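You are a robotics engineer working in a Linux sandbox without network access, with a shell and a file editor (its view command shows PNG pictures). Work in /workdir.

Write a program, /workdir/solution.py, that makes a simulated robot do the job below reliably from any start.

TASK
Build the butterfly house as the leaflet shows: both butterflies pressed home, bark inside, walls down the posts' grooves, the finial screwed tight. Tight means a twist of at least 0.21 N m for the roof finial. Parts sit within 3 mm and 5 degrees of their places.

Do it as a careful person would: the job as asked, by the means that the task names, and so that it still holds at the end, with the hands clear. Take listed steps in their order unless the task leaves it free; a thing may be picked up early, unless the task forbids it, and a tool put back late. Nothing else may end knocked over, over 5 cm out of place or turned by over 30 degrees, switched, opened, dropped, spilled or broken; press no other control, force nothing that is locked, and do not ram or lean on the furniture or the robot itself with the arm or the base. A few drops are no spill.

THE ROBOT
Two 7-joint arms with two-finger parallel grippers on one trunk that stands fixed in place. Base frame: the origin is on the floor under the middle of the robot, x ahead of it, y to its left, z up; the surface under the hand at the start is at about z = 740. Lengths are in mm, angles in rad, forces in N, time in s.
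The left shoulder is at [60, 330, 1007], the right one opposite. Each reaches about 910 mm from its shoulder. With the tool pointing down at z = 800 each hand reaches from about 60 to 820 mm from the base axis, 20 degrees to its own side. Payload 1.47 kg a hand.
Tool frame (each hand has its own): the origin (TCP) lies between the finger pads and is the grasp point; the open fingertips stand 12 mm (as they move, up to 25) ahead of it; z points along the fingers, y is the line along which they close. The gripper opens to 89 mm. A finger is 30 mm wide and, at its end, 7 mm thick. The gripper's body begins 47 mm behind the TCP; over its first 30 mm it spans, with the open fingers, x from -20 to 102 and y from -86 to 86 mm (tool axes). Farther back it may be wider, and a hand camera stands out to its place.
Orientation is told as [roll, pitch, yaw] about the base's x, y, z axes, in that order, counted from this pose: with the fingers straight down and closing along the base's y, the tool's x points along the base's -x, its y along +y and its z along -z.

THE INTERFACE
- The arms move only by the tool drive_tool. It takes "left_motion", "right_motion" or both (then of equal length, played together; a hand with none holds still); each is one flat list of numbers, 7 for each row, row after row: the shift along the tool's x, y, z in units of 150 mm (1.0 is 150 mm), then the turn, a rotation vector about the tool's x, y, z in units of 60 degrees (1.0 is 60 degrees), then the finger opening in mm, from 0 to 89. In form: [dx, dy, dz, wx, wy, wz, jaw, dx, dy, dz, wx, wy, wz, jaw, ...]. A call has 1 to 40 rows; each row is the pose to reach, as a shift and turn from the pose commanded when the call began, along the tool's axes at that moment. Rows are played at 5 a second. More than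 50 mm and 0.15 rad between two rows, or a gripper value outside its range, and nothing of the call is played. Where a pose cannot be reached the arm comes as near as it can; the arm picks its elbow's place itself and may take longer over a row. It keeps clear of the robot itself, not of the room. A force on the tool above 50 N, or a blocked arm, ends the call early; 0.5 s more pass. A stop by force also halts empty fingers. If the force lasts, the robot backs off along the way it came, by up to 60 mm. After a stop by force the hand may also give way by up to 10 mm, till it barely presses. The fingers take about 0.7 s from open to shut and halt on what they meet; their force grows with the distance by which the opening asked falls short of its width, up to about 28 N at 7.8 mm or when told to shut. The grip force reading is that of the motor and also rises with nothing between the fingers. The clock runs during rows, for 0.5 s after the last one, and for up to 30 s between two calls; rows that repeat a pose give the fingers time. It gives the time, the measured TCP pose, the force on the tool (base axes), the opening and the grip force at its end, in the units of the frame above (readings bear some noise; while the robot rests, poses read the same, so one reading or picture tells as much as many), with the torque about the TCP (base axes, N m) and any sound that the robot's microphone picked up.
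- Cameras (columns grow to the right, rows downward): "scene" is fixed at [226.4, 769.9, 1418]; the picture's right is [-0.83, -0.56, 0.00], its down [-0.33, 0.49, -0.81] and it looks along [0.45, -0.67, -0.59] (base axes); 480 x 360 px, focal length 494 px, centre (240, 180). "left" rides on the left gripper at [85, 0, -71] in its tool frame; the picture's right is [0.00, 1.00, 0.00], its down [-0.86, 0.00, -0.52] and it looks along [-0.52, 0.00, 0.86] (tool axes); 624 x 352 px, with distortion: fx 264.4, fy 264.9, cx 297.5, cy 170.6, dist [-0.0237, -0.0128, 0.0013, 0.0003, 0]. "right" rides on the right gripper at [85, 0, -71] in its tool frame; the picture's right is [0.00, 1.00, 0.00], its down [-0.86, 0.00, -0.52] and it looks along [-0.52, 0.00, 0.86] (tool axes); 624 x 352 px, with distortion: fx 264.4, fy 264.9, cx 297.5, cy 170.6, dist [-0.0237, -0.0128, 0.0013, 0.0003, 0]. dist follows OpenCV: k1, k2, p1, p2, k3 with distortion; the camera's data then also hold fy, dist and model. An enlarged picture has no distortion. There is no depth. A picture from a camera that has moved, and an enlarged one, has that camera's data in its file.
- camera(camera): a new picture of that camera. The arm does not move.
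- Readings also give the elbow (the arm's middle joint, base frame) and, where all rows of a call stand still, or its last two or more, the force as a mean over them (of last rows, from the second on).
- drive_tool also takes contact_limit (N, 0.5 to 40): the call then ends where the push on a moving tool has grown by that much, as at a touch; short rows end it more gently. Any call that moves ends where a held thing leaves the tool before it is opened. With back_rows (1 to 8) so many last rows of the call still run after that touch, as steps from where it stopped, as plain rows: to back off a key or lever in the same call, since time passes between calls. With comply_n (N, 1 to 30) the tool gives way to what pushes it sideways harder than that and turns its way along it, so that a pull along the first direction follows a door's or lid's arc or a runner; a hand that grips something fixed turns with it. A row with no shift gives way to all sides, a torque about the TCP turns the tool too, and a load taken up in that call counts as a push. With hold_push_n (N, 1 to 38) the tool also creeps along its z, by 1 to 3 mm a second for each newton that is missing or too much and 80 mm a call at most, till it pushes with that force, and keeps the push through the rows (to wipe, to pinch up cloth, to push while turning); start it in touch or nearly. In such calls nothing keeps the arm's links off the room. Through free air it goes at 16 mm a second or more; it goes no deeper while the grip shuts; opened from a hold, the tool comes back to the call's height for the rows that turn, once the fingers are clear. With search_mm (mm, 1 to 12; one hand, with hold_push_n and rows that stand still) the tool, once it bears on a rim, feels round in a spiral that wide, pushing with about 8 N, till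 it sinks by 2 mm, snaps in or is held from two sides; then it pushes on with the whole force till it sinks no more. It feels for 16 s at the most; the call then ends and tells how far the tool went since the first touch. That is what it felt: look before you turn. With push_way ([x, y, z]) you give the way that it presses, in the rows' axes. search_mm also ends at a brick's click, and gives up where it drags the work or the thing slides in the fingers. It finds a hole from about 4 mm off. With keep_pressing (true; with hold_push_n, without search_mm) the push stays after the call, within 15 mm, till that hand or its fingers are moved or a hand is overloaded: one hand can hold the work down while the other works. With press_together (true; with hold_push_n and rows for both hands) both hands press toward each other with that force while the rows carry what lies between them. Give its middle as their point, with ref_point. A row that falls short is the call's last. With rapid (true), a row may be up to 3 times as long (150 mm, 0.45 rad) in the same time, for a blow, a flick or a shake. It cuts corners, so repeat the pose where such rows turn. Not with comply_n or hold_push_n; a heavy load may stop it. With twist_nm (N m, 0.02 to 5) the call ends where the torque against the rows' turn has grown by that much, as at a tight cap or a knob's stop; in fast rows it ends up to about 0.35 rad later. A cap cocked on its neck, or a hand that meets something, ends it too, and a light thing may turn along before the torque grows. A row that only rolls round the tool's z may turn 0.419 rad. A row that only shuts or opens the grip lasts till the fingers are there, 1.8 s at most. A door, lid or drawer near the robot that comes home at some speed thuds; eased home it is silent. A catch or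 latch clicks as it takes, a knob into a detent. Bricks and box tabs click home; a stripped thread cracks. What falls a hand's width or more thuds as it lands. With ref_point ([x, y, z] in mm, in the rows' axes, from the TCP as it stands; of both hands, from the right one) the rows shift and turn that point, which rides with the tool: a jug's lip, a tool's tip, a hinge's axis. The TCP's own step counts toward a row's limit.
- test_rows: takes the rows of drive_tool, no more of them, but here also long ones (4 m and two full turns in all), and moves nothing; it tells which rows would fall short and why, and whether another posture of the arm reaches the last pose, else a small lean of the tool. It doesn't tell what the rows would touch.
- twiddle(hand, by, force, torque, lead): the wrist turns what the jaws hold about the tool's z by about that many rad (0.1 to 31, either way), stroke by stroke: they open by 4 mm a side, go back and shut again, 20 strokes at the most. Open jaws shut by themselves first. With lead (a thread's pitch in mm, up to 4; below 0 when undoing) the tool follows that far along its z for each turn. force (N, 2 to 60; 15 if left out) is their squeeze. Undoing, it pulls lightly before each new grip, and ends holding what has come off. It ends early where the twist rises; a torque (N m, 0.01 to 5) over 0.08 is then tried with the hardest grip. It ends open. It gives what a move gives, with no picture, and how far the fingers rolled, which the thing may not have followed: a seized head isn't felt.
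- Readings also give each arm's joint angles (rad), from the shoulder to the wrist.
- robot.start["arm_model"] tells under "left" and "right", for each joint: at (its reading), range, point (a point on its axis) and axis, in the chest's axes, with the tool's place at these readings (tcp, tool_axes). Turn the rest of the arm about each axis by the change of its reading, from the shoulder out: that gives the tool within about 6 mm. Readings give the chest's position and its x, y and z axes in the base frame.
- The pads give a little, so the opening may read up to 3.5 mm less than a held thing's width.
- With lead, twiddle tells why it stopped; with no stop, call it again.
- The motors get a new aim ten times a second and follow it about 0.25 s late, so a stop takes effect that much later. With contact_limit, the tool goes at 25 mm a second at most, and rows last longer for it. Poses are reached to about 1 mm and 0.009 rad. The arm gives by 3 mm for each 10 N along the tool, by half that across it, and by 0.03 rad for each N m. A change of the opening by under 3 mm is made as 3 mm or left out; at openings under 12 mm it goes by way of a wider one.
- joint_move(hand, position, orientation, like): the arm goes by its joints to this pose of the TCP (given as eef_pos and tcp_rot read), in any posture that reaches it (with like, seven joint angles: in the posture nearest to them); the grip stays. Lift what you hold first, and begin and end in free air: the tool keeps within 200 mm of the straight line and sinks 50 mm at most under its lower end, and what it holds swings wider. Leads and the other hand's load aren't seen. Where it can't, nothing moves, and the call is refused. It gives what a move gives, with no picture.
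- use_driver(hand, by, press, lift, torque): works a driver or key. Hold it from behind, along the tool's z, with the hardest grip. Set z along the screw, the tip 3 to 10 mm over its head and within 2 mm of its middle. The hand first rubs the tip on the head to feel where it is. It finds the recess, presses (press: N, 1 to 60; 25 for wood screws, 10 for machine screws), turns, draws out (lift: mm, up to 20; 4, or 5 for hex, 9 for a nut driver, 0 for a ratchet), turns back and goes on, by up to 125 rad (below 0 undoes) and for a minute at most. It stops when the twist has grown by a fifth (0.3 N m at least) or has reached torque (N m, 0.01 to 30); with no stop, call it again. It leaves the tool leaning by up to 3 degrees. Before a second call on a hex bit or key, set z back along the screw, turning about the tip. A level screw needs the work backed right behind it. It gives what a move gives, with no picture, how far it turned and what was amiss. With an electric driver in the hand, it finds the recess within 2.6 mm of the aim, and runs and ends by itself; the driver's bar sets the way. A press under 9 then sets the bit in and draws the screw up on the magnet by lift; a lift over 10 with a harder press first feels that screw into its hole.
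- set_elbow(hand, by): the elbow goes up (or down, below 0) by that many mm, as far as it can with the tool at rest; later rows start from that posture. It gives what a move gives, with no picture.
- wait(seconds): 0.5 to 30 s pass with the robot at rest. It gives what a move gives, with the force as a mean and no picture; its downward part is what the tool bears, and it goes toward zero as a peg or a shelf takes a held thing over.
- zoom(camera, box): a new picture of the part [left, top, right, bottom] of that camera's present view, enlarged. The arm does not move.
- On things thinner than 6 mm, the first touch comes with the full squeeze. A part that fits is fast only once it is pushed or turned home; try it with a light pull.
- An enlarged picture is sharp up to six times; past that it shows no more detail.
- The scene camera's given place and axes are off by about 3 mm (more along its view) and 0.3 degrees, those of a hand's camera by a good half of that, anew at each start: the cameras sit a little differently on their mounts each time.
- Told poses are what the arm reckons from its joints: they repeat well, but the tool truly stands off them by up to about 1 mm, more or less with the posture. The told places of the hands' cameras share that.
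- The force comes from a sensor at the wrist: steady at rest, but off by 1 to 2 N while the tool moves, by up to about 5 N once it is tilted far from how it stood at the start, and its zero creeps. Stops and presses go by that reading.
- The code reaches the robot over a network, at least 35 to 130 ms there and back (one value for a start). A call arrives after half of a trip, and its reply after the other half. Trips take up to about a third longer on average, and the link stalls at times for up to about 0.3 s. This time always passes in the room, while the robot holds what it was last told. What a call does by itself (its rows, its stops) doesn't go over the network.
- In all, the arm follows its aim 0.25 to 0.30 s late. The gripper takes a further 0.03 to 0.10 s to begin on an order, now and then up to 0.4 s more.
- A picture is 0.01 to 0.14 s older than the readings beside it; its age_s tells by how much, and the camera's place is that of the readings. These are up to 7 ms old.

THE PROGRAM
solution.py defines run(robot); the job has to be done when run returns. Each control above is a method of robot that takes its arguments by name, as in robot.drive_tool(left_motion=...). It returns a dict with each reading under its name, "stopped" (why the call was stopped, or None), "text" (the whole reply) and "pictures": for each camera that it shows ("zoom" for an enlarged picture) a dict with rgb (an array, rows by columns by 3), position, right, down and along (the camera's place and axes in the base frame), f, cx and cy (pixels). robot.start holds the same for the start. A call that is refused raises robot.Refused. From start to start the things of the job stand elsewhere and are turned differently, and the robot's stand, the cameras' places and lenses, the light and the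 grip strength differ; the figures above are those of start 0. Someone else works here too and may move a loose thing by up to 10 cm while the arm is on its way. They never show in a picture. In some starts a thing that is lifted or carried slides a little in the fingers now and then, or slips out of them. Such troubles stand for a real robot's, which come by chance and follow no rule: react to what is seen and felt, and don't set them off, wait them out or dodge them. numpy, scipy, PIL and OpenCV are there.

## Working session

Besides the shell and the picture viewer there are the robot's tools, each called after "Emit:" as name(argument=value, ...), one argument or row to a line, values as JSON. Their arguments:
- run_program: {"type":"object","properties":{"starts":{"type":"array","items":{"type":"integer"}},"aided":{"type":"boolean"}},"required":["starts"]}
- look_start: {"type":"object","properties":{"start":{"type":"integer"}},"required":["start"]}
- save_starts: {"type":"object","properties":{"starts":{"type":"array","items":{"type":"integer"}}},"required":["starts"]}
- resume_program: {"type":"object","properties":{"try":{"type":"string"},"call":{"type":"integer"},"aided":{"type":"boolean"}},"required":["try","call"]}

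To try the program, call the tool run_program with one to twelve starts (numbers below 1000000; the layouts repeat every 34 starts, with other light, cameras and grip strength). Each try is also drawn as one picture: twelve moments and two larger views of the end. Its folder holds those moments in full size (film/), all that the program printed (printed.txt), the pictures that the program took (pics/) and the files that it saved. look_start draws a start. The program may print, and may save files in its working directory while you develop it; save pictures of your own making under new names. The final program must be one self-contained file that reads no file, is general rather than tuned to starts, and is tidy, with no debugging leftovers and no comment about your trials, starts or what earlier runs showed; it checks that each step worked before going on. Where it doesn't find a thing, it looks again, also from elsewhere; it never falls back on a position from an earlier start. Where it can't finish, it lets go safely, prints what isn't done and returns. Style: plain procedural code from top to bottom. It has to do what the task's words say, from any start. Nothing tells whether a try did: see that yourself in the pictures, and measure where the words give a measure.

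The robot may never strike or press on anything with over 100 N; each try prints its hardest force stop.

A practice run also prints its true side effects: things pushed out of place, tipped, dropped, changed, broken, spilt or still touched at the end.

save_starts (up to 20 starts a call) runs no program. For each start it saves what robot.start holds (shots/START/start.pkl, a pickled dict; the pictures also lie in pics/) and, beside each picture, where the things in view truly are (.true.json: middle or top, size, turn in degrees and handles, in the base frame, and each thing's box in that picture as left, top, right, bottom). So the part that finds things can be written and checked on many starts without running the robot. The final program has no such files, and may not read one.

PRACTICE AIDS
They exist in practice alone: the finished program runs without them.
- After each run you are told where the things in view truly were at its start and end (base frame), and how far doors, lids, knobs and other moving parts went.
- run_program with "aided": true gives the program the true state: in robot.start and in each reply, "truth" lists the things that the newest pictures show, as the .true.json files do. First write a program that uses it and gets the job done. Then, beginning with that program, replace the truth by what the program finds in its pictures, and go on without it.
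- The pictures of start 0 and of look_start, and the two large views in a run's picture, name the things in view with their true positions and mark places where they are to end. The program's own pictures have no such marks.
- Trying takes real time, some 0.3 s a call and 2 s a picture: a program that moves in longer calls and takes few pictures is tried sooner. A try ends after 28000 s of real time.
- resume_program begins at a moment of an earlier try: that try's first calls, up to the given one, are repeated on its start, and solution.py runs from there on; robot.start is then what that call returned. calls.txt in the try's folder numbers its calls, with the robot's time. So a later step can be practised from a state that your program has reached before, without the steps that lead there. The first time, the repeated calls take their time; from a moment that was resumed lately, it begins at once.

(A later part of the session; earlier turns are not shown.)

```bash
cd /workdir && cat src/g_hands.py
```

```text
# ---------------------------------------------------------------- taking and leaving a part

# Where a hand looks from at the rod, as the part that it holds will hide it; along the tool's axes.
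PEEKS = {"roof": ((0, 140, 5), (0, -140, 5)), "finial": ((0, 0, -15),)}
ROD_END = list(itertools.product((-25, 25), (-25, 25), (205, 250)))
GIVE = 0.3


def refit_held(thing, views):
    """Fits the pose of a part in the fingers, in which it may have slid, swung or spun. Tells whether it is there."""
    U, known = tool(thing["held"]), blockers(thing)
    axes, pads = np.kron(np.eye(2), U[:3, :3]), at(U, (0, 0, 12))
    down = U[2, 1] * U[:3, 1] - Z
    best = None
    tries = [(1, 0, 0, 0)] + [(4, slide, 0, 0) for slide in (0, 9, 18)]
    tries += [(4, 0, side * swung, 0) for swung in (15, 32, 48, 64, 80) for side in (1, -1)]
    tries += [(4, 0, 0, side * spun) for spun in range(7, 90, 7) for side in (1, -1) if thing["kind"] == "floor"]
    for wider, slide, swung, spun in tries:
        if best is None or best["match"] < (0.65 if swung or spun else 0.8 if slide else 0.9):
            errors = axes @ np.diag([1.5 * wider, 1, 1.5 * wider, 0.7 * DEG, 2 * wider * DEG, 1.5 * DEG])
            T = shifted(turned(U @ thing["grip"] @ yawed(spun), swung * DEG * U[:3, 1], pads), slide * down)
            fit = fit_edges(SHAPES[thing["kind"]], T, errors, views, known, pads, 2)
            best = fit if best is None or fit["match"] > best["match"] + 0.02 and fit["length"] > best["length"] / 2 else best
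    if best["match"] > 0.45:
        thing["grip"] = inv(U) @ best["pose"]
    return best["match"] > 0.45


def trim(hand, goal, point):
    """Steers the tool until a point that it carries is where it would be with the tool at this pose."""
    for _ in range(3):
        steer(hand, goal, speed=25, contact_limit=6)
        rest()
        if norm((at(tool(hand), point) - at(goal, point))[:2]) < 0.5:
            break


def holds(hand, width):
    return abs(float(reading(hand, "finger_gap")) - width) < 3.5


def check_grip(thing):
    thing["pose"] = tool(thing["held"]) @ thing["grip"]
    if not holds(thing["held"], thing["grasp"]["width"]):
        lose(thing)
        raise Trouble(f"the {thing['kind']} slipped out of the fingers")


def look_at_held(thing):
    """Notes anew how a part hangs in the fingers, from each hand that sees it."""
    check_grip(thing)
    hands = [hand for hand in HANDS if hand == thing["held"] or sees(hand, tool(thing["held"])[:3, 3])]
    return refit_held(thing, [zoom(hand, at(thing["pose"], SHAPES[thing["kind"]]["corners"]), 1.5) for hand in hands])


def check_base(base, views):
    """Notes anew the pose of what a part goes into; where these views do not show it, the other hand looks."""
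    if not refit(base, views):
        check_ahead(views[0]["hand"], [base])


def look_closely(thing, hand):
    """Notes a part's pose anew, and that of what it sits in, from a hand that is near it."""
    kind, base = thing["kind"], thing["base"]
    views = close_views(hand, kind, thing["pose"])
    if base:
        refit(base, views[:1] + [zoom(hand, at(base["pose"], SHAPES[base["kind"]]["corners"][:8]), 1.1)])
    elif not at_rest(thing)[1] and sees(OTHER[hand], thing["pose"][:3, 3]):
        views = close_views(OTHER[hand], kind, thing["pose"])[:1] + views
    if not refit(thing, views):
        lose(thing)
        raise Trouble(f"the {kind} is not where it was")
    return views


def note_failure(thing, hand, grasp):
    """Makes the next plans shun a grasp."""
    thing["failed"] += ((hand, grasp["number"]),)


def close_on(thing, way, T):
    """Moves the open fingers in round a part at this pose, and shuts them."""
    hand, grasp = way["hand"], way["grasp"]
    there, back, _ = tool_path(grasp, T, 0)
    steer(hand, back, speed=60)
    rest()
    if steer(hand, there, contact_limit=5) or apart(tool(hand), there)[0] < 2.5:
        set_gap(hand, 0)
    if NOW["gap"][hand] or not holds(hand, grasp["width"]):
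        set_gap(hand, grasp["open"])
        glide(hand, back)
        note_failure(thing, hand, grasp)
        raise Trouble(f"the fingers did not get hold of the {thing['kind']}")
    thing.update(held=hand, grip=inv(tool(hand)) @ T, grasp=grasp, base=None)


def grip(thing, way, watched):
    """Looks at a part from close by and grips it. Tells whether it was still where the plan had it."""
    hand, grasp, kind = way["hand"], way["grasp"], thing["kind"]
    park(OTHER[hand], (watched + thing["pose"][:3, 3]) / 2)
    set_gap(hand, grasp["open"])
    try:
        travel(hand, way["postures"][1])
    except Trouble:
        if not lost():
            note_failure(thing, hand, grasp)
        raise
    if not is_as_noted(thing, look_closely(thing, hand)):
        return False
    T = alike(kind, present_pose(thing), way["pose"])
    path = tool_path(grasp, T, way["place"]["sunk"] + RISE)
    distance, angle = apart(path[1], tool(hand))
    if distance > 15 or angle > 12 or room_for(grasp, path, obstacles(thing, *members(thing))) < -1.2:
        return False
    close_on(thing, way, T)
    return True


def take(thing, way, watched):
    """Grips a part and lifts it clear. Tells whether it was where the plan had it, and hangs as planned."""
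    hand, loose = way["hand"], not thing["base"] and thing["kind"] not in BIG
    care = {} if at_rest(thing)[1] else dict(contact_limit=8)
    if not grip(thing, way, watched):
        return False
    for shift in way_out(thing) if loose else ():
        glide(hand, shifted(NOW["aim"][hand], shift), contact_limit=6)
    glide(hand, shifted(NOW["aim"][hand], (way["place"]["sunk"] + RISE) * Z), speed=60, **care)
    check_grip(thing)
    planned = thing["grip"]
    if loose and thing["kind"] in LONG:
        higher = nudged(hand, reading(hand, "joint angles"), 80 * Z)
        if higher is not None:
            travel(hand, higher)
        look_at_held(thing)
    return apart(planned, thing["grip"])[1] < 8


def hand_over(thing, offer, way):
    """Passes a held part to the other hand."""
    giver, taker, kind = offer["hand"], way["hand"], thing["kind"]
    travel(giver, offer["postures"][0])
    check_grip(thing)
    set_gap(taker, way["grasp"]["open"])
    travel(taker, way["postures"][1])
    there = look_at_held(thing)
    T = alike(kind, tool(giver) @ thing["grip"], way["pose"])
    distance, angle = apart(T, way["pose"])
    if not there or distance > 30 or angle > 15:
        raise Trouble(f"the {kind} does not sit in the fingers as it should")
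    close_on(thing, way, T)
    set_gap(giver, offer["grasp"]["open"])
    glide(giver, NOW["aim"][giver] @ pose((0, 0, -BACK_OFF)), speed=60)
    check_grip(thing)


def watch(hand, points):
    """Takes a free hand to where its camera sees these points best, across the other camera's line of sight."""
    middle, known = points.mean(0), blockers(load(OTHER[hand])) + arm_blockers(OTHER[hand])
    across = unit(at(tool(OTHER[hand]), CAMERA[:3, 3]) - middle)

    def merit(T):
        eye = at(T, CAMERA[:3, 3])
        return (1 - hidden(points, eye, known).mean()) * min(1, 1.3 * norm(np.cross(unit(eye - middle), across)))

    stands = [facing((x, SIDE[hand] * y, 1120), middle) for x, y in ((420, 490), (640, 380), (330, 260), (680, 170), (500, 100))]
    now = merit(tool(hand)) * (unit(middle - tool(hand)[:3, 3]) @ (tool(hand) @ CAMERA)[:3, 2] > 0.92)
    for T in sorted(stands, key=merit, reverse=True):
        if now > 0.7 or merit(T) < now + 0.15:
            break
        if clearance(placed(T, riders(hand)), obstacles() + arm_things(OTHER[hand]), 60.0) > 50:
            with contextlib.suppress(Trouble):
                go_to(hand, T)
                break


def side_view(hand, base, points):
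    """A view of a seat from the other hand, its camera's place set right by what the seat is in."""
    view = zoom(hand, points, 1.3)
    fit = fit_edges(model_of(base), base["pose"], doubt(2.5, 0.25, 0.25), [view], blockers(base, *members(base)), points.mean(0), 2)
    if fit["match"] < 0.5 or fit["length"] < 200:
        return []
    from_base = view["from base"] @ fit["pose"] @ inv(base["pose"])
    return [dict(view, eye=inv(from_base)[:3, 3], **{"from base": from_base})]


def line_up(thing, way):
    """Brings a held part right over its seat, by sight. Returns the seat's pose."""
    hand, kind, base, sunk = way["hand"], thing["kind"], way["place"]["base"], way["place"]["sunk"]
    for _ in range(4):
        rest()
        check_grip(thing)
        now = tool(hand) @ thing["grip"]
        foot = foot_of(kind, now)
        joint = np.r_[foot, foot - (20 * Z if not base else (now - base["pose"] @ way["seat"])[2, 3] * Z - (sunk - 5) * Z)]
        views = [zoom(hand, np.r_[joint, at(now, SHAPES[kind]["corners"])], 1.15)]
        if base:
            if SHAPES[kind]["size"] > 100:
                views.append(zoom(hand, joint, 1.4))
            if kind not in PEEKS:
                check_base(base, views + [zoom(hand, at(base["pose"], SHAPES[base["kind"]]["corners"][:8]), 1.1)])
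            watch(OTHER[hand], np.r_[foot, foot + 15 * Z, foot - 9 * Z])
            views += [dict(view, stand=views[0]["stand"]) for view in side_view(OTHER[hand], base, joint)]
        if not refit_held(thing, views):
            raise Trouble(f"the {kind} does not sit in the fingers as it should")
        now = tool(hand) @ thing["grip"]
        T = alike(kind, origin(base) @ way["seat"], now)
        hover = shifted(T, (sunk + 10) * Z)
        distance, angle = apart(hover, now)
        path = tool_path(held_grasp(thing), shifted(T, way["drop"] * Z), sunk + RISE - way["drop"])
        if distance > RISE + 30 or angle > 25 or room_for(held_grasp(thing), path, obstacles()) < (-2.5 if base else -5):
            raise Trouble(f"the {kind} has to be brought to its place anew")
        if distance < 4 and angle < 2:
            return T
        steer(hand, hover @ inv(thing["grip"]), speed=25, contact_limit=6)
        if not base:
            return T
    raise Trouble(f"the {kind} could not be lined up")


def press(hand, force, rows=5):
    """Pushes straight down with a force."""
    play(hand, [NOW["aim"][hand]] * rows, hold_push_n=force, push_way=(-tool(hand)[2, :3]).tolist())


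def push_felt(hand):
    rest()
    return reading(hand, "ft_force")[2]


def likeliest_offset(touches):
    """Where a seat most likely is, from where a part has met its rim: near the seat it sits lower, on its chamfer."""
    grid = np.mgrid[-4:4.1:0.25, -4:4.1:0.25].reshape(2, -1).T
    misfit = (norm(grid) / 1.5) ** 2
    if len(touches):
        off = norm(grid[:, None] - touches[:, :2])
        misfit += (touches[:, 2] + (2.4 - off).clip(0)).var(1) * len(touches) / 0.09 + 8 * np.exp(-(off / 0.8) ** 2).sum(1)
    return grid[misfit.argmin()]


def lower(thing, way, T):
    """Lowers a held part into its seat; where it meets the rim, it tries again a little to the side."""
    hand, sunk, drop = way["hand"], way["place"]["sunk"], way["drop"]
    unloaded = push_felt(hand)

    def move(height, aside, **options):
        return steer(hand, shifted(T, (*aside, height)) @ inv(thing["grip"]), **options)

    def offset():
        return (tool(hand) @ thing["grip"] - T)[:3, 3]

    if not sunk:
        move(-6, (0, 0), speed=10, contact_limit=3)
    else:
        touches, rim = [], sunk
        inside = sunk - (2.5 if thing["kind"] == "finial" else 5)
        for _ in range(8):
            aside = likeliest_offset(np.array(touches))
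            trim(hand, shifted(T, (*aside, rim + 3)) @ inv(thing["grip"]), thing["grip"][:3, 3])
            move(sunk - 7, aside, speed=6, contact_limit=3)
            check_grip(thing)
            if offset()[2] > inside:
                press(hand, 6)
            if offset()[2] < inside:
                break
            touches.append(offset() - (0, 0, GIVE * (reading(hand, "ft_force")[2] - unloaded) / 3))
            rim = max(sunk, offset()[2])
            move(rim + 3, offset()[:2], speed=25)
        else:
            return False
        if thing["kind"] == "finial":
            return True
        if offset()[2] > drop + 12:
            move(drop + 6, offset()[:2], contact_limit=5)
        move(drop or -1.5, offset()[:2], speed=8, contact_limit=4)
        for _ in range(3):
            if offset()[2] > drop + 3:
                press(hand, 8)
    check_grip(thing)
    push = push_felt(hand) - unloaded
    if push > 4:
        glide(hand, shifted(NOW["aim"][hand], GIVE * (push - 2) * Z))
    return offset()[2] < drop + (40 if drop else 6)


def let_go(thing, base, T):
    """Opens the fingers, draws them back and looks where the part has come to rest."""
    hand, kind = thing["held"], thing["kind"]
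    height = (tool(hand) @ thing["grip"] - T)[2, 3]
    set_gap(hand, thing["grasp"]["open"])
    seat_in(thing, base, T)
    glide(hand, NOW["aim"][hand] @ pose((0, 0, -BACK_OFF)), speed=80)
    if kind in WALLS and base and base["kind"] == "floor":
        views = close_views(hand, kind, T)
        refit(base, views)
        fits = [fit_edges(SHAPES[kind], shifted(thing["pose"], k * height * Z), doubt(0.7, 0.3, 0.5, 5), views, blockers(thing),
                          searches=2) for k in (0, 0.5, 1)]
        fit = max(fits, key=lambda fit: fit["match"] + 0.05 * (fit is fits[0]))
        if fit["match"] < 0.4:
            lose(thing)
            raise Trouble(f"the {kind} is not in its grooves")
        seat_in(thing, base, fit["pose"])
    elif not is_fixed(thing):
        look_closely(thing, hand)


def carry(thing, way):
    """Carries a held part to a place and lowers it. Returns its pose there."""
    hand, kind, base, height = way["hand"], thing["kind"], way["place"]["base"], way["place"]["sunk"] + RISE
    hover = shifted(origin(base) @ way["seat"], height * Z) @ inv(thing["grip"])
    peeks = PEEKS.get(kind) if base else None
    arms = np.concatenate([follow(hand, way["postures"][2:], hover @ pose(peek)) for peek in peeks or [(0, 0, 0)]])
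    if not np.isfinite(arms).any():
        raise Trouble(f"the {kind} cannot be brought there as it is held")
    travel(hand, arms[np.nan_to_num(strain(arms) + arms[:, 0] * 0, nan=np.inf, posinf=99).argmin()])
    if peeks:
        check_base(base, [zoom(hand, at(base["pose"], corners), 1.2) for corners in (model_of(base)["corners"], ROD_END)])
        steer(hand, shifted(base["pose"] @ way["seat"], height * Z) @ inv(thing["grip"]), speed=80)
    T = line_up(thing, way)
    NOW["heard"] = ""
    if not lower(thing, way, T):
        steer(hand, shifted(T, height * Z) @ inv(thing["grip"]), speed=60)
        raise Trouble(f"the {kind} would not go in")
    return T


def put_down(thing):
    """Lowers a held part on to a free spot of the table, however it hangs, and lets go."""
    hand = thing["held"]
    look_at_held(thing)
    start, others = tool(hand), obstacles() + arm_things(OTHER[hand])
    others += [dict(t, pose=t["was"]) for t in lost() if t["was"] is not None]
    height = start[2, 3] - lowest(hand) + TABLE + RISE
    poses = np.array([pose((x, y, height), start[:3, :3]) for x in range(470, 760, 25) for y in range(-450, 451, 25)])
    balls = placed(poses, riders(hand)[::3])
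    merit = clearance(balls, others, 70.0, -np.inf) - norm(poses[:, :3, 3] - start[:3, 3]) / 10 - 99 * (balls[..., 0].min(1) < 380)
    for T in poses[np.argsort(-merit)[:40:4]]:
        with contextlib.suppress(Trouble):
            go_to(hand, T)
            break
    steer(hand, shifted(tool(hand), (TABLE - 25 - lowest(hand)) * Z), speed=15, contact_limit=4)
    set_gap(hand, thing["grasp"]["open"])
    thing["pose"] = tool(hand) @ thing["grip"]
    lose(thing)
    glide(hand, NOW["aim"][hand] @ pose((0, 0, -BACK_OFF)), speed=60)


def stroke(hand, T, by, height):
    """Sets a fingertip down on a part, draws it along under a light push and lifts it off."""
    steer(hand, shifted(T, height * Z), speed=60)
    rest()
    if steer(hand, shifted(T, 8 * Z), contact_limit=4):
        steer(hand, shifted(T, -6 * Z), speed=8, contact_limit=2)
        play(hand, [shifted(NOW["aim"][hand], by * k) for k in np.linspace(-0.2, 1, 20).clip(0)],
             hold_push_n=4, push_way=(-tool(hand)[2, :3]).tolist())
    steer(hand, shifted(tool(hand), (T[2, 3] + height - tool(hand)[2, 3]) * Z), speed=60)


def drag(thing, way):
    """Drags a part over the table with the shut fingertips."""
    hand = way["hand"]
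    thing["drags"] += 1
    park(OTHER[hand], way["pose"][:3, 3])
    set_gap(hand, 0)
    travel(hand, way["postures"][1])
    before = thing["pose"]
    look_closely(thing, hand)
    if apart(before, thing["pose"])[0] < 8:
        stroke(hand, way["pose"], way["by"], BACK_OFF)
        set_pose(thing, shifted(before, way["by"]))
        lose(thing)


def look_down(floor):
    """Takes a hand to where its camera looks down into the house. Returns that hand."""
    stands = {hand: leaning(at(floor["pose"], 360 * Z), -30 * SIDE[hand], 28, 180) @ pose((-35, 0, -20)) for hand in HANDS}
    hand = min(HANDS, key=lambda hand: (not reach(hand, [stands[hand]], obstacles()), apart(tool(hand), floor["pose"])[0]))
    park(OTHER[hand], floor["pose"][:3, 3])
    if apart(tool(hand), stands[hand])[0] > 10:
        go_to(hand, stands[hand])
    return hand


def leans(thing, seat):
    """Looks at a strip of bark in the house, which a jolt can leave leaning in its slot. Tells whether it does."""
    floor = thing["base"]
    hand = look_down(floor)
    views = [zoom(hand, at(floor["pose"], list(itertools.product((-half, half), (-half, half), (20, 170))))) for half in (65, 30)]
    check_base(floor, views)
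    fits = [fit_edges(SHAPES["bark"], floor["pose"] @ seat @ turned(np.eye(4), lean * DEG * X, 6 * Z), doubt(0.6, 0.7, 0.7),
                      views, blockers(thing)) for lean in (0, 6, -6)]
    best = max(fits, key=lambda fit: fit["match"] + 0.06 * (fit is fits[0]))
    seat_in(thing, floor, best["pose"])
    return best is not fits[0] and best["match"] > 0.45


def set_upright(thing, way):
    """Draws the top of a leaning strip of bark back over its slot."""
    hand, floor = way["hand"], thing["base"]
    touch = inv(floor["pose"]) @ way["pose"]
    thing["drags"] += 1
    park(OTHER[hand], floor["pose"][:3, 3])
    set_gap(hand, 89)
    travel(hand, way["postures"][1])
    check_base(floor, [zoom(hand, at(floor["pose"], corners), 1.2) for corners in (model_of(floor)["corners"], ROD_END)])
    stroke(hand, floor["pose"] @ touch, way["by"], OVER_ROD)


def push_home(thing, home, force):
    """Pushes on a part's top with the shut fingertips, until it snaps in or the force is reached.

    Returns how far the part then stands above its home."""
    way = min(ways_to_press(thing, home), default=None,
              key=lambda way: way["cost"] + norm(way["postures"][2] - reading(way["hand"], "joint angles")))
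    if way is None:
        NOW.pop("site")
        raise Trouble(f"no hand can press on the {thing['kind']}")
    hand, floor, above = way["hand"], thing["base"], max(0, (thing["pose"] - home)[2, 3])
    seat = inv(floor["pose"]) @ way["pose"] @ way["grasp"]["tool"]
    park(OTHER[hand], home[:3, 3])
    set_gap(hand, 0)
    travel(hand, way["postures"][2])
    check_base(floor, [zoom(hand, at(floor["pose"], SHAPES["floor"]["corners"][:8]), 1.1)])
    there = floor["pose"] @ seat
    steer(hand, shifted(there, (above + 12) * Z), contact_limit=5)
    unloaded, NOW["heard"] = push_felt(hand), ""
    steer(hand, shifted(there, -4 * Z), speed=12, contact_limit=3)
    for _ in range(24):
        snapped = "snap" in NOW["heard"]
        if push_felt(hand) - unloaded > force - 5:
            break
        glide(hand, shifted(NOW["aim"][hand], -2 * Z))
        if snapped:
            break
    above = (tool(hand) - there)[2, 3]
    steer(hand, shifted(there, (max(0, above) + BACK_OFF) * Z), speed=80)
    return above
```

```bash
cd /workdir && cat src/e_find.py
```

```text
# ---------------------------------------------------------------- finding things

# Brightness, red less green and green less blue (logarithms, counted from the bench's wood), and their spreads.
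TINTS = {"wood": (-0.08, -0.01, 0, 0.3, 0.03, 0.04), "ivory": (0.1, -0.11, -0.16, 0.35, 0.04, 0.06),
         "slate": (-0.5, -0.22, -0.25, 0.3, 0.04, 0.04), "pink": (-0.45, 0.41, -0.34, 0.3, 0.08, 0.07),
         "teal": (-0.75, -0.75, -0.12, 0.4, 0.2, 0.08), "yellow": (-0.4, 0.1, 0.9, 0.3, 0.08, 0.3),
         "cedar": (-0.35, 0.25, 0.19, 0.25, 0.05, 0.06), "red": (-0.66, 0.87, -0.07, 0.3, 0.16, 0.08),
         "brown": (-1.2, 0.17, 0.05, 0.4, 0.09, 0.07), "copper": (-0.6, 0.52, 0.45, 0.6, 0.17, 0.22),
         "green": (-0.68, -0.7, 0.45, 0.35, 0.25, 0.17), "navy": (-0.8, -0.33, -0.7, 0.45, 0.18, 0.25),
         "black": (-1.4, -0.05, -0.1, 0.45, 0.08, 0.14)}
# How much each tint speaks for a colour that is made up of several.
MIXES = {"orange": dict(copper=1, cedar=1, black=0.5, brown=0.5, navy=-2), "black": dict(black=1, brown=0.7),
         "blue": dict(navy=1, slate=0.5, black=0.5, copper=-2, cedar=-1), "pine": dict(wood=0, ivory=0, cedar=0),
         "copper": dict(copper=1, cedar=0.7, red=0.5, brown=0.3), "brown": dict(brown=1, black=0.3),
         "walnut": dict(brown=1, cedar=0.45, black=0.3), "ivory": dict(ivory=1, wood=-0.1)}
BEARINGS = np.array([(np.sqrt(1 - z * z) * np.cos(2.4 * k), np.sqrt(1 - z * z) * np.sin(2.4 * k), z)
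                     for k, z in enumerate(np.linspace(-0.997, 0.997, 300))])
# Where the hands look from: x, y to the hand's own side, heading and lean.
STATIONS = ((575, 230, 0, 28), (500, 160, 35, 30), (640, 400, -25, 30), (690, 170, 0, 38), (480, 330, -10, 12))


def backdrop(view, known):
    """For each pixel, the depth and the colour of what is known to be there."""
    height, width = view["rgb"].shape[:2]
    grid = np.stack(np.meshgrid(np.arange(0.5, width, 2), np.arange(0.5, height, 2)), -1)
    rays = np.dstack([(grid - view["centre"]) / view["f"], np.ones(grid.shape[:2])]) @ view["from base"][:3, :3]
    x, y, _ = (view["eye"] + rays * (TABLE - view["eye"][2]) / np.minimum(rays[..., 2:], -0.01)).transpose(2, 0, 1)
    depth, colour = np.full(x.shape, 5000.0), np.where((x > 400) & (x < LEAFLET) & (np.abs(y) < 560), "wood", "ivory").astype(object)
    for solids, T, widen in known + view["blockers"]:
        for piece in solids:
            pixels, ahead = project(view, at(T, piece["points"]))
            (left, top), (right, bottom) = (np.array([pixels.min(0) - 8, pixels.max(0) + 10]) / 2).clip(0, width).astype(int)
            patch = np.s_[top:bottom, left:right]
            if ahead.max() > 1 and rays[patch].size:
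                normals = piece["planes"][:, :3] @ T[:3, :3].T
                rate = rays[patch] @ normals.T + 1e-9
                t = (1.5 - piece["planes"][:, 3] - normals @ (view["eye"] - T[:3, 3])) / rate
                enter, leave = np.where(rate < 0, t, 0).max(-1), np.where(rate > 0, t, 5000).min(-1)
                hit = (enter < leave) & (enter < depth[patch]) & (leave > 15)
                depth[patch][hit], colour[patch][hit] = enter[hit], piece["colour"]
    return (np.repeat(np.repeat(v, 2, 0), 2, 1)[:height, :width] for v in (depth, colour))


def evidence(view, colours, known):
    """For each colour a map that is 1 where the picture shows it unlooked for and -1 where it shows the backdrop."""
    if "shares" not in view:
        log = np.log((view["smooth"] + 10) / (NOW["wood"][view["hand"]] + 10)).astype(np.float32)
        tint = np.stack([log.mean(-1), log[..., 0] - log[..., 1], log[..., 1] - log[..., 2]], -1)
        likely = {name: (1 + (((tint - np.float32(v[:3])) / np.float32(v[3:])) ** 2).sum(-1) / 6) ** -5 / np.prod(v[3:])
                  for name, v in TINTS.items()}
        total = sum(likely.values()) + 0.3
        view["shares"] = {name: value / total for name, value in likely.items()}
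    depth, behind = backdrop(view, known)
    masks = {name: np.zeros(depth.shape, bool) for name in TINTS}
    for colour in set(behind[::2, ::2].ravel()):
        for name, weight in MIXES.get(colour, {colour: 1}).items():
            if name in TINTS and weight >= 0.5:
                masks[name] |= behind == colour
    maps = []
    for colour in colours:
        mix = MIXES.get(colour, {colour: 1})
        maps.append(-0.3 + sum(share * (0.3 + np.where(masks[name], min(0, mix.get(name, -1)), mix.get(name, -0.3)))
                               for name, share in view["shares"].items()))
    return np.pad(np.array(maps), ((0, 0), (1, 1), (1, 1))), np.pad(depth, 1)


def colour_scorer(model, views, known):
    """A function that tells for poses how much of a thing's colour they account for, and how purely; and the pixels
    of its rarest colour, as rays, with the points of the model that have that colour."""
    few = slice(None, None, len(model["skin"]) // 200 + 1)
    skin, normal, area = (model[key][few] for key in ("skin", "normal", "area"))
    colours, index = np.unique(model["colour"][few], return_inverse=True)
    sights = [(view, *evidence(view, colours, known)) for view in views]
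    if "bare" not in model:
        covered = hidden(np.tile(skin, (len(BEARINGS), 1)), np.repeat(BEARINGS * 2000, len(skin), 0), [(model["solids"], np.eye(4), -0.1)])
        model["bare"] = ~covered.reshape(len(BEARINGS), -1) | (BEARINGS @ normal.T < 0.02)

    def score(poses):
        R, place = poses[:, :3, :3], poses[:, None, :3, 3]
        points, total, seen = skin @ R.transpose(0, 2, 1) + place, 0, area.sum() / 50
        for view, maps, depths in sights:
            pixels, depth = project(view, points)
            x, y = np.rint(pixels + 1).clip(0, np.array(depths.shape[::-1]) - 1).astype(int).transpose(2, 0, 1)
            toward = unit((view["eye"] - place) @ R - skin)
            weight = (toward * normal).sum(-1).clip(0) * area * (depth < depths[y, x] + 6) \
                * model["bare"][(toward.mean(1) @ BEARINGS.T).argmax(1)]
            total, seen = total + (maps[index, y, x] * weight).sum(1), seen + weight.sum(1)
        return total / (area.sum() / 4 * len(views)), total / seen

    counts = sum((maps > 0.5).sum((1, 2)) for _, maps, _ in sights) + 1e9 * (np.bincount(index) < 0.1 * len(index))
    key = np.where(counts < 8, np.inf, counts).argmin()
    rays = []
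    for view, maps, _ in sights:
        pixels = np.argwhere(maps[key] > 0.5)[:, ::-1] - 1
        ways = np.c_[(pixels - view["centre"]) / view["f"], np.ones(len(pixels))] @ view["from base"][:3, :3]
        rays.append(np.c_[np.tile(view["eye"], (len(ways), 1)), ways][ways[:, 2] < -0.1])
    return score, np.concatenate(rays), skin[index == key]


def on_rays(rays, heights):
    return rays[:, :3] + rays[:, 3:] * ((heights - rays[:, 2]) / rays[:, 5])[:, None]


def seats_for(thing):
    """The seats of racks and house that a part could be in: each with its base and its pose there."""
    seats = [(rack, T) for rack in things_of(*SEATS) for kinds, T in SEATS[rack["kind"]] if thing["kind"] in kinds]
    seats += [(things_of("floor")[0], T) for step in STEPS for kind, T, _ in step if kind == thing["kind"]]
    return [(base, T) for base, T in seats if base["pose"] is not None
            and all(t is thing or norm((t["seat"] - T)[:3, 3]) > 8 for t in members(base))]


def nearness(thing, points):
    """How near points are (0 to 1) to where a thing was lost."""
    return 0 if thing["was"] is None else np.exp(-(norm((points - thing["was"][:3, 3])[..., :2]) / 180) ** 2)


def sticks_in(kind, T, others):
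    """Whether a good share of a part at this pose would lie inside other things."""
    return (clearance(placed(T, part_balls(kind))[:, None], others, 1.0, -np.inf, 0) < -3).mean() > 0.2


def candidates(thing, model, views, known):
    """Likely poses of a thing, the best first: its score, the pose, and whether it rests flat or in a seat."""
    kind, middle = thing["kind"], model["middle"]
    score, rays, skin = colour_scorer(model, views, known)
    poses = [base["pose"] @ T @ yawed(yaw) for base, T in seats_for(thing) for yaw in range(0, 360, 20 if kind in BUTTERFLIES else 360)]
    found = [(score(T[None])[0][0] + 0.05, T, True) for T in poses]
    spots = on_rays(rays, TABLE + 25)
    cell, crowd = np.unique(np.rint(spots[:, :2] / model["size"] * 3), axis=0, return_inverse=True, return_counts=True)[1:]
    chance = (spots[:, 0] > 350) * (spots[:, 0] < LEAFLET - 6) * (np.abs(spots[:, 1]) < 850) \
        * np.minimum(1, 25 / crowd[cell.ravel()]) * (1 + 4 * nearness(thing, spots))
    rests = [resting(kind, *rest)[:3, :3] for rest in RESTS.get(kind, ((0, 0),))]
    classes = [([rest], True) for rest in rests] + [(rests + [np.eye(3)], False)] * (kind not in SEATS and (kind != "floor" or "grasp" in thing))
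    corners = model["corners"][::len(model["corners"]) // 100 + 1]
    others = obstacles(thing, *members(thing)) * (kind not in SEATS)
    for turns, flat in classes if chance.any() else ():
        count = 1200 if flat else 3000
        tilt = RNG.normal(size=(count, 3)) * (0.5, 0.45, 0) * (RNG.random((count, 3)) < 0.7) * (not flat)
        R = spin(2, RNG.uniform(-np.pi, np.pi, count)) @ rot(tilt) @ RNG.choice(turns, count)
        height = TABLE - (R[:, 2] @ corners.T).min(1) + 20 * (RNG.random(count) < 0.3) * (not flat)
        points = np.einsum("nij,nj->ni", R, RNG.choice(skin, count))
        tries = np.tile(np.eye(4), (count, 1, 1))
        tries[:, :3, :3] = R
        tries[:, :3, 3] = on_rays(rays[RNG.choice(len(rays), count, p=chance / chance.sum())], height + points[:, 2]) - points
        scores = score(tries)[0] - 9 * (clearance(placed(tries, np.r_[middle, 0][None]), others, 1.0, -np.inf) < 0)
        for _ in range(4):
            best = tries[scores.argmax()]
            scores[(norm(tries[:, :3, :3] @ middle + tries[:, :3, 3] - at(best, middle)) < 0.3 * model["size"])
                   & ((tries[:, :3, :3] * best[:3, :3]).sum((1, 2)) > 2.4)] = -9
            for shrink in (1, 0.6, 0.35, 0.2) if flat else (1, 0.7, 0.5, 0.35, 0.25, 0.15, 0.1):
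                steps = RNG.normal(size=(80, 6)) * shrink * (np.arange(80) > 0)[:, None] \
                    * np.r_[0.08 * model["size"] * np.array([1, 1, not flat]), 0.22 * np.array([not flat, not flat, 1])]
                near = np.tile(best, (80, 1, 1))
                near[:, :3, :3] = rot(steps[:, 3:]) @ best[:3, :3]
                near[:, :3, 3] = at(best, middle) + steps[:, :3] - near[:, :3, :3] @ middle
                near[:, 2, 3] = np.maximum(near[:, 2, 3], TABLE - (near[:, 2, :3] @ corners.T).min(1))
                rated = score(near)[0]
                best = near[rated.argmax()]
            room = clearance(placed(best, part_balls(kind)), others, 20.0, -np.inf)
            if room > -9 and (flat or room < 12) and at(best, middle)[0] < LEAFLET and not sticks_in(kind, best, others):
                found.append((rated.max() * (1 + 0.3 * nearness(thing, at(best, middle))) - 0.06 * (not flat), best, flat))
    return sorted(found, key=lambda c: -c[0])


def twins(kind, T):
    """The poses that look nearly the same as this one."""
    poses = [T]
    if kind in ("floor", "bark rack"):
        poses.append(T @ turned(np.eye(4), Z * np.pi, SHAPES[kind]["middle"]))
    if kind == "post rack":
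        poses += [T @ pose((x, 0, 0)) for x in (-50, 50)]
    if kind == "post":
        poses += [T @ yawed(yaw) for yaw in (90, 180, 270)]
    if T[2, 2] < 0.8 and kind in ("post", "cup"):
        poses += [upended(kind, U) for U in poses]
    return poses


def sees(hand, point):
    x, y, z = at(inv(tool(hand) @ CAMERA), point)
    return abs(x) < z and -0.6 * z < y < 0.6 * z and not hidden(point[None], at(tool(hand), CAMERA[:3, 3]), arm_blockers(OTHER[hand]))[0]


def close_views(hand, kind, T):
    """An enlarged view of a thing and, if it is tall, one of its top."""
    corners = SHAPES[kind]["corners"]
    views = [zoom(hand, at(T, np.r_[corners, corners + 150 * Z * (kind in SEATS)]), 1.15 + 25 / SHAPES[kind]["size"])]
    if kind in LONG:
        views.append(zoom(hand, at(T, corners[corners[:, 2] > corners[:, 2].max() - 12]), 1.7))
    return views


def loose_errors(model, T, shift):
    """Standard errors for a thing that may lie in any way: each turn moves its skin by about as much as the shift."""
    skin = model["skin"] - model["middle"]
    radii = np.sqrt((skin ** 2).sum(1).mean() - (skin ** 2).mean(0))
    return np.kron(np.eye(2), T[:3, :3]) @ np.diag(np.r_[[shift] * 3, np.minimum(shift / radii, 0.25)])


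def level_errors(thing, model, T, shift):
    """Standard errors for a thing that rests flat or in a seat."""
    tilt = 0.25 if thing["kind"] in BIG else 1.5 if T[2, 2] > 0.9 or thing["kind"] not in SMALL else 4
    return doubt(shift, tilt, min(12, 130 * shift / model["size"]), 1.0)


def best_fit(fits):
    """Of rival fits, the one that accounts for most edges."""
    return max(fits, key=lambda fit: (fit["match"] - 0.3) * fit["length"] ** 0.5)


def has_its_colour(thing, T, views, known, least):
    """Whether a thing's colour is there, at least so purely and more than that of its like."""
    family = next((kinds for kinds in (WALLS, BUTTERFLIES) if thing["kind"] in kinds), ())
    purity = {kind: colour_scorer(SHAPES[kind], views, known)[0](T[None])[1][0] for kind in {thing["kind"], *family}}
    return purity[thing["kind"]] >= max(least, *purity.values())


def base_at(thing, T):
    """The rack or house in whose seat a part is at this pose, or None."""
    for base, seat in seats_for(thing):
        off = at(inv(base["pose"] @ seat), alike(thing["kind"], T, base["pose"] @ seat)[:3, 3])
        highest = 125 if thing["kind"] in WALLS and base["kind"] == "floor" else 13
        if norm(off[:2]) < 6 and -7 < off[2] < highest and abs(T[2, 2]) > 0.98:
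            return base
    return None


def settle_in(thing, T):
    """Notes a thing's pose, and the seat that it is in."""
    base = base_at(thing, T)
    seat_in(thing, base, alike(thing["kind"], T, base["pose"]) if base and T[2, 2] < 0 else T)


def fit_at(thing, model, T, flat, shift, views, known):
    """Fits a thing near a pose. A fit that floats in the air or sticks in another thing counts for less."""
    errors = level_errors(thing, model, T, shift) if flat else loose_errors(model, T, shift)
    fit = dict(fit_edges(model, T, errors, views, known, searches=2), flat=flat)
    if thing["kind"] not in SEATS and not base_at(thing, fit["pose"]):
        others = obstacles(thing, *members(thing), *things_of("leaflet"))
        fit["match"] -= 0.025 * max(0, abs(clearance(placed(fit["pose"], part_balls(thing["kind"])), others)) - 4)
    return fit


def fit_spot(thing, model, guess, views, cameras, known):
    """The best fit of a thing about a guessed pose. The less convincing that is, the more poses are tried."""
    kind, middle, fits = thing["kind"], at(guess[1], model["middle"]), []
    for count in (6 if kind in SMALL else 2, 8, 8):
        here = [c for c in candidates(thing, model, views[:cameras], known)
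                if norm(at(c[1], model["middle"]) - middle) < 0.4 * model["size"]]
        if fits:
            rivals = [(T, flat, 3 if flat else 6) for _, T, flat in here[:count] + [c for c in here if base_at(thing, c[1])][:2]]
        else:
            rivals = [(U, flat, shift) for _, T, flat in [c for c in here if c[0] > 0.7 * here[0][0]][:count] + [guess]
                      for U in twins(kind, T) for shift in (3, 8)[:1 + (kind in BIG)]]
        fits += [fit_at(thing, model, *rival, views, known) for rival in rivals]
        best = best_fit(fits)
        if best["match"] < 0.9:
            fits += [fit_at(thing, model, U, best["flat"], 3, views, known) for U in twins(kind, best["pose"])]
            fits += [fit_at(thing, model, best["pose"], False, shift, views, known) for shift in (2, 4, 6) if kind not in BIG]
        if not 0.3 < best_fit(fits)["match"] < (0.7 if kind in SMALL else 0.8) or kind in SEATS:
            break
    return best_fit(fits)


def find(thing, views, leniency):
    """Looks for a thing in overviews from where the hands stand, and checks the likely places in enlarged views."""
    kind, model, known = thing["kind"], model_of(thing), blockers(thing, *members(thing))
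    ranked = candidates(thing, model, views, known)
    for _ in range(4):
        if thing["pose"] is not None or not ranked or ranked[0][0] < 0.08:
            return
        guess, middle = ranked[0], at(ranked[0][1], model["middle"])
        ranked = [c for c in ranked if norm(at(c[1], model["middle"]) - middle) > 0.3 * model["size"]]
        hands = sorted((hand for hand in HANDS if sees(hand, middle)), key=lambda hand: -norm(tool(hand)[:3, 3] - middle))
        close = [view for hand in hands for view in close_views(hand, kind, guess[1])[:1 + (hand == hands[-1])]]
        if close:
            fit = fit_spot(thing, model, guess, close, len(hands), known)
            if fit["match"] + leniency > (0.55 if kind in BIG else 0.63 if kind in SMALL else 0.7) and fit["length"] > 150 \
                    and has_its_colour(thing, fit["pose"], close[:len(hands)], known, 0.3 if kind in ("cup", *LONG) else -0.1):
                settle_in(thing, fit["pose"])


def check_stock(rack):
    """Looks at each part that a rack should hold, and at how it is turned."""
    hand = min(HANDS, key=lambda h: norm(at(tool(h), CAMERA[:3, 3]) - rack["pose"][:3, 3]))
    for thing in members(rack):
        kind, known = thing["kind"], blockers(thing)
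        views = close_views(hand, kind, thing["pose"])
        fit = best_fit(fit_edges(SHAPES[kind], T, doubt(1.2, 1.5, 1.5, 0.7), views, known, searches=2)
                       for T in twins(kind, thing["pose"]))
        if fit["match"] > 0.45 and has_its_colour(thing, fit["pose"], views[:1], known, -0.1):
            seat_in(thing, rack, fit["pose"])
        else:
            lose(thing)


def overview(hand):
    """A view of the bench from a hand; the first one also gauges the camera and the light."""
    if hand not in NOW["gauged"] and not load(hand):
        error = mount_error(take_view(hand, (130, 200, 470, 352)))
        if error is not None:
            NOW["mount"][hand] = error
            NOW["gauged"].add(hand)
    view = take_view(hand, (45, 0, 555, 288))
    if hand not in NOW["wood"]:
        bench = np.array(list(itertools.product(range(430, 850, 10), range(-550, 550, 10), [TABLE])))
        pixels = project(view, bench)[0]
        x, y = pixels[in_picture(view, pixels) & ~hidden(bench, view["eye"], view["blockers"])].astype(int).T
        NOW["wood"][hand] = np.median(view["smooth"][y, x], axis=0)
    return view


def is_fixed(thing):
    return thing["done"] and thing["kind"] in ("finial", *BUTTERFLIES)


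def lost():
    return [t for t in NOW["things"] if t["pose"] is None and t["base"] is None and not t["held"]]


def look_for_lost():
    """Checks what is known, then looks over the bench from more and more places until every thing is found."""
    for number, (x, y, heading, lean) in enumerate(STATIONS):
        if number and not lost():
            break
        hands = [hand for hand in HANDS if not load(hand) or number > 1]
        for hand in hands:
            if not load(hand) and NOW["gap"][hand] < 89:
                set_gap(hand, 89)
            rise(hand)
        for hand in sorted(hands, key=lambda h: SIDE[h] * tool(h)[1, 3]) * 2:
            station = leaning((x, SIDE[hand] * y, 1150), SIDE[hand] * heading, lean, 180)
            with contextlib.suppress(Trouble):
                if load(hand):
                    park(hand)
                elif apart(tool(hand), station)[0] > 10:
                    go_to(hand, station)
        views = [overview(hand) for hand in HANDS]
        for thing in NOW["things"] if number == 0 else ():
            settled = is_fixed(thing) or thing["done"] and any(map(load, HANDS))
            if thing["pose"] is not None and not (thing["held"] or thing["kind"] == "leaflet" or settled):
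                if is_gone(thing, sorted(HANDS, key=lambda hand: norm((tool(hand) - thing["pose"])[:3, 3]))):
                    lose(thing)
        for thing in NOW["things"]:
            if any(thing is t for t in lost()):
                find(thing, views, 0.02 * number)
                if thing["kind"] in SEATS and thing["pose"] is not None:
                    check_stock(thing)
    return not lost()


# ---------------------------------------------------------------- keeping track of things

def at_rest(thing):
    """A thing's noted pose, made to agree with what it rests on; and whether it rests flat or in a seat."""
    kind, T = thing["kind"], thing["pose"]
    if thing["base"]:
        return at_rest(thing["base"])[0] @ thing["seat"], True
    up = T[:3, :3] @ np.rint(T[2, :3])
    tilt = np.arccos(T[2, 2].clip(-1, 1)) / DEG
    square = tilt < 3 or kind in LONG and unit(up)[2] > np.cos(3 * DEG) and norm(up) < 1.1
    U = turned(T, np.cross(up, Z), at(T, SHAPES[kind]["middle"] * (tilt >= 3))) if square else T
    height = at(U, SHAPES[kind]["corners"])[:, 2].min() - TABLE
    if abs(height) < 4 + square and (square or kind in SMALL and any(abs(tilt - rest[0]) < 4 for rest in RESTS[kind])):
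        return shifted(U, -height * Z), True
    return T, False


def fit_anew(thing, views, shifts):
    """The best fit of a thing near its noted pose, of those that are tried with these standard errors."""
    model, known = model_of(thing), blockers(thing, *members(thing))
    T, flat = at_rest(thing)
    fits = []
    for shift in shifts:
        if not fits or fits[0]["match"] < 0.8:
            errors = level_errors(thing, model, T, shift) if flat else loose_errors(model, T, shift)
            fits.append(fit_edges(model, T, errors, views, known, searches=2))
    return max(fits, key=lambda fit: fit["match"] + 0.03 * (fit is fits[0]))


def refit(thing, views):
    """Notes a thing's pose anew. Tells whether it is there."""
    fit = fit_anew(thing, views, (2, 6))
    if fit["match"] > 0.5:
        seat_in(thing, thing["base"], fit["pose"])
    return fit["match"] > 0.5


def is_as_noted(thing, views):
    """Whether a part is turned as noted and not like one of its twins. The pose of a better twin is noted."""
    kind = thing["kind"]
    rivals = twins(kind, thing["pose"]) if kind not in BIG else []
    fits = [fit_edges(SHAPES[kind], T, doubt(1, 1, 1), views, blockers(thing), searches=1) for T in rivals if len(rivals) > 1]
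    if fits and best_fit(fits)["match"] > fits[0]["match"] + 0.02:
        seat_in(thing, thing["base"], best_fit(fits)["pose"])
        return False
    return True


def is_gone(thing, hands):
    """Whether a thing has left its noted place, as far as these hands can see. A small shift is just noted."""
    gone = False
    for hand in hands:
        if sees(hand, at(thing["pose"], SHAPES[thing["kind"]]["skin"].mean(0))):
            fit = fit_anew(thing, close_views(hand, thing["kind"], thing["pose"])[:1], (3,))
            if fit["length"] > 200 and fit["match"] > 0.5:
                if not thing["base"] and apart(fit["pose"], thing["pose"])[0] > 6:
                    set_pose(thing, fit["pose"])
                return False
            gone = gone or fit["length"] > 300 and fit["match"] < (0.3 if thing["base"] else 0.45)
    return gone


def check_ahead(hand, things):
    for thing in things:
        if is_gone(thing, (OTHER[hand], hand)):
            lose(thing)
            raise Trouble(f"the {thing['kind']} is not where it was")
```

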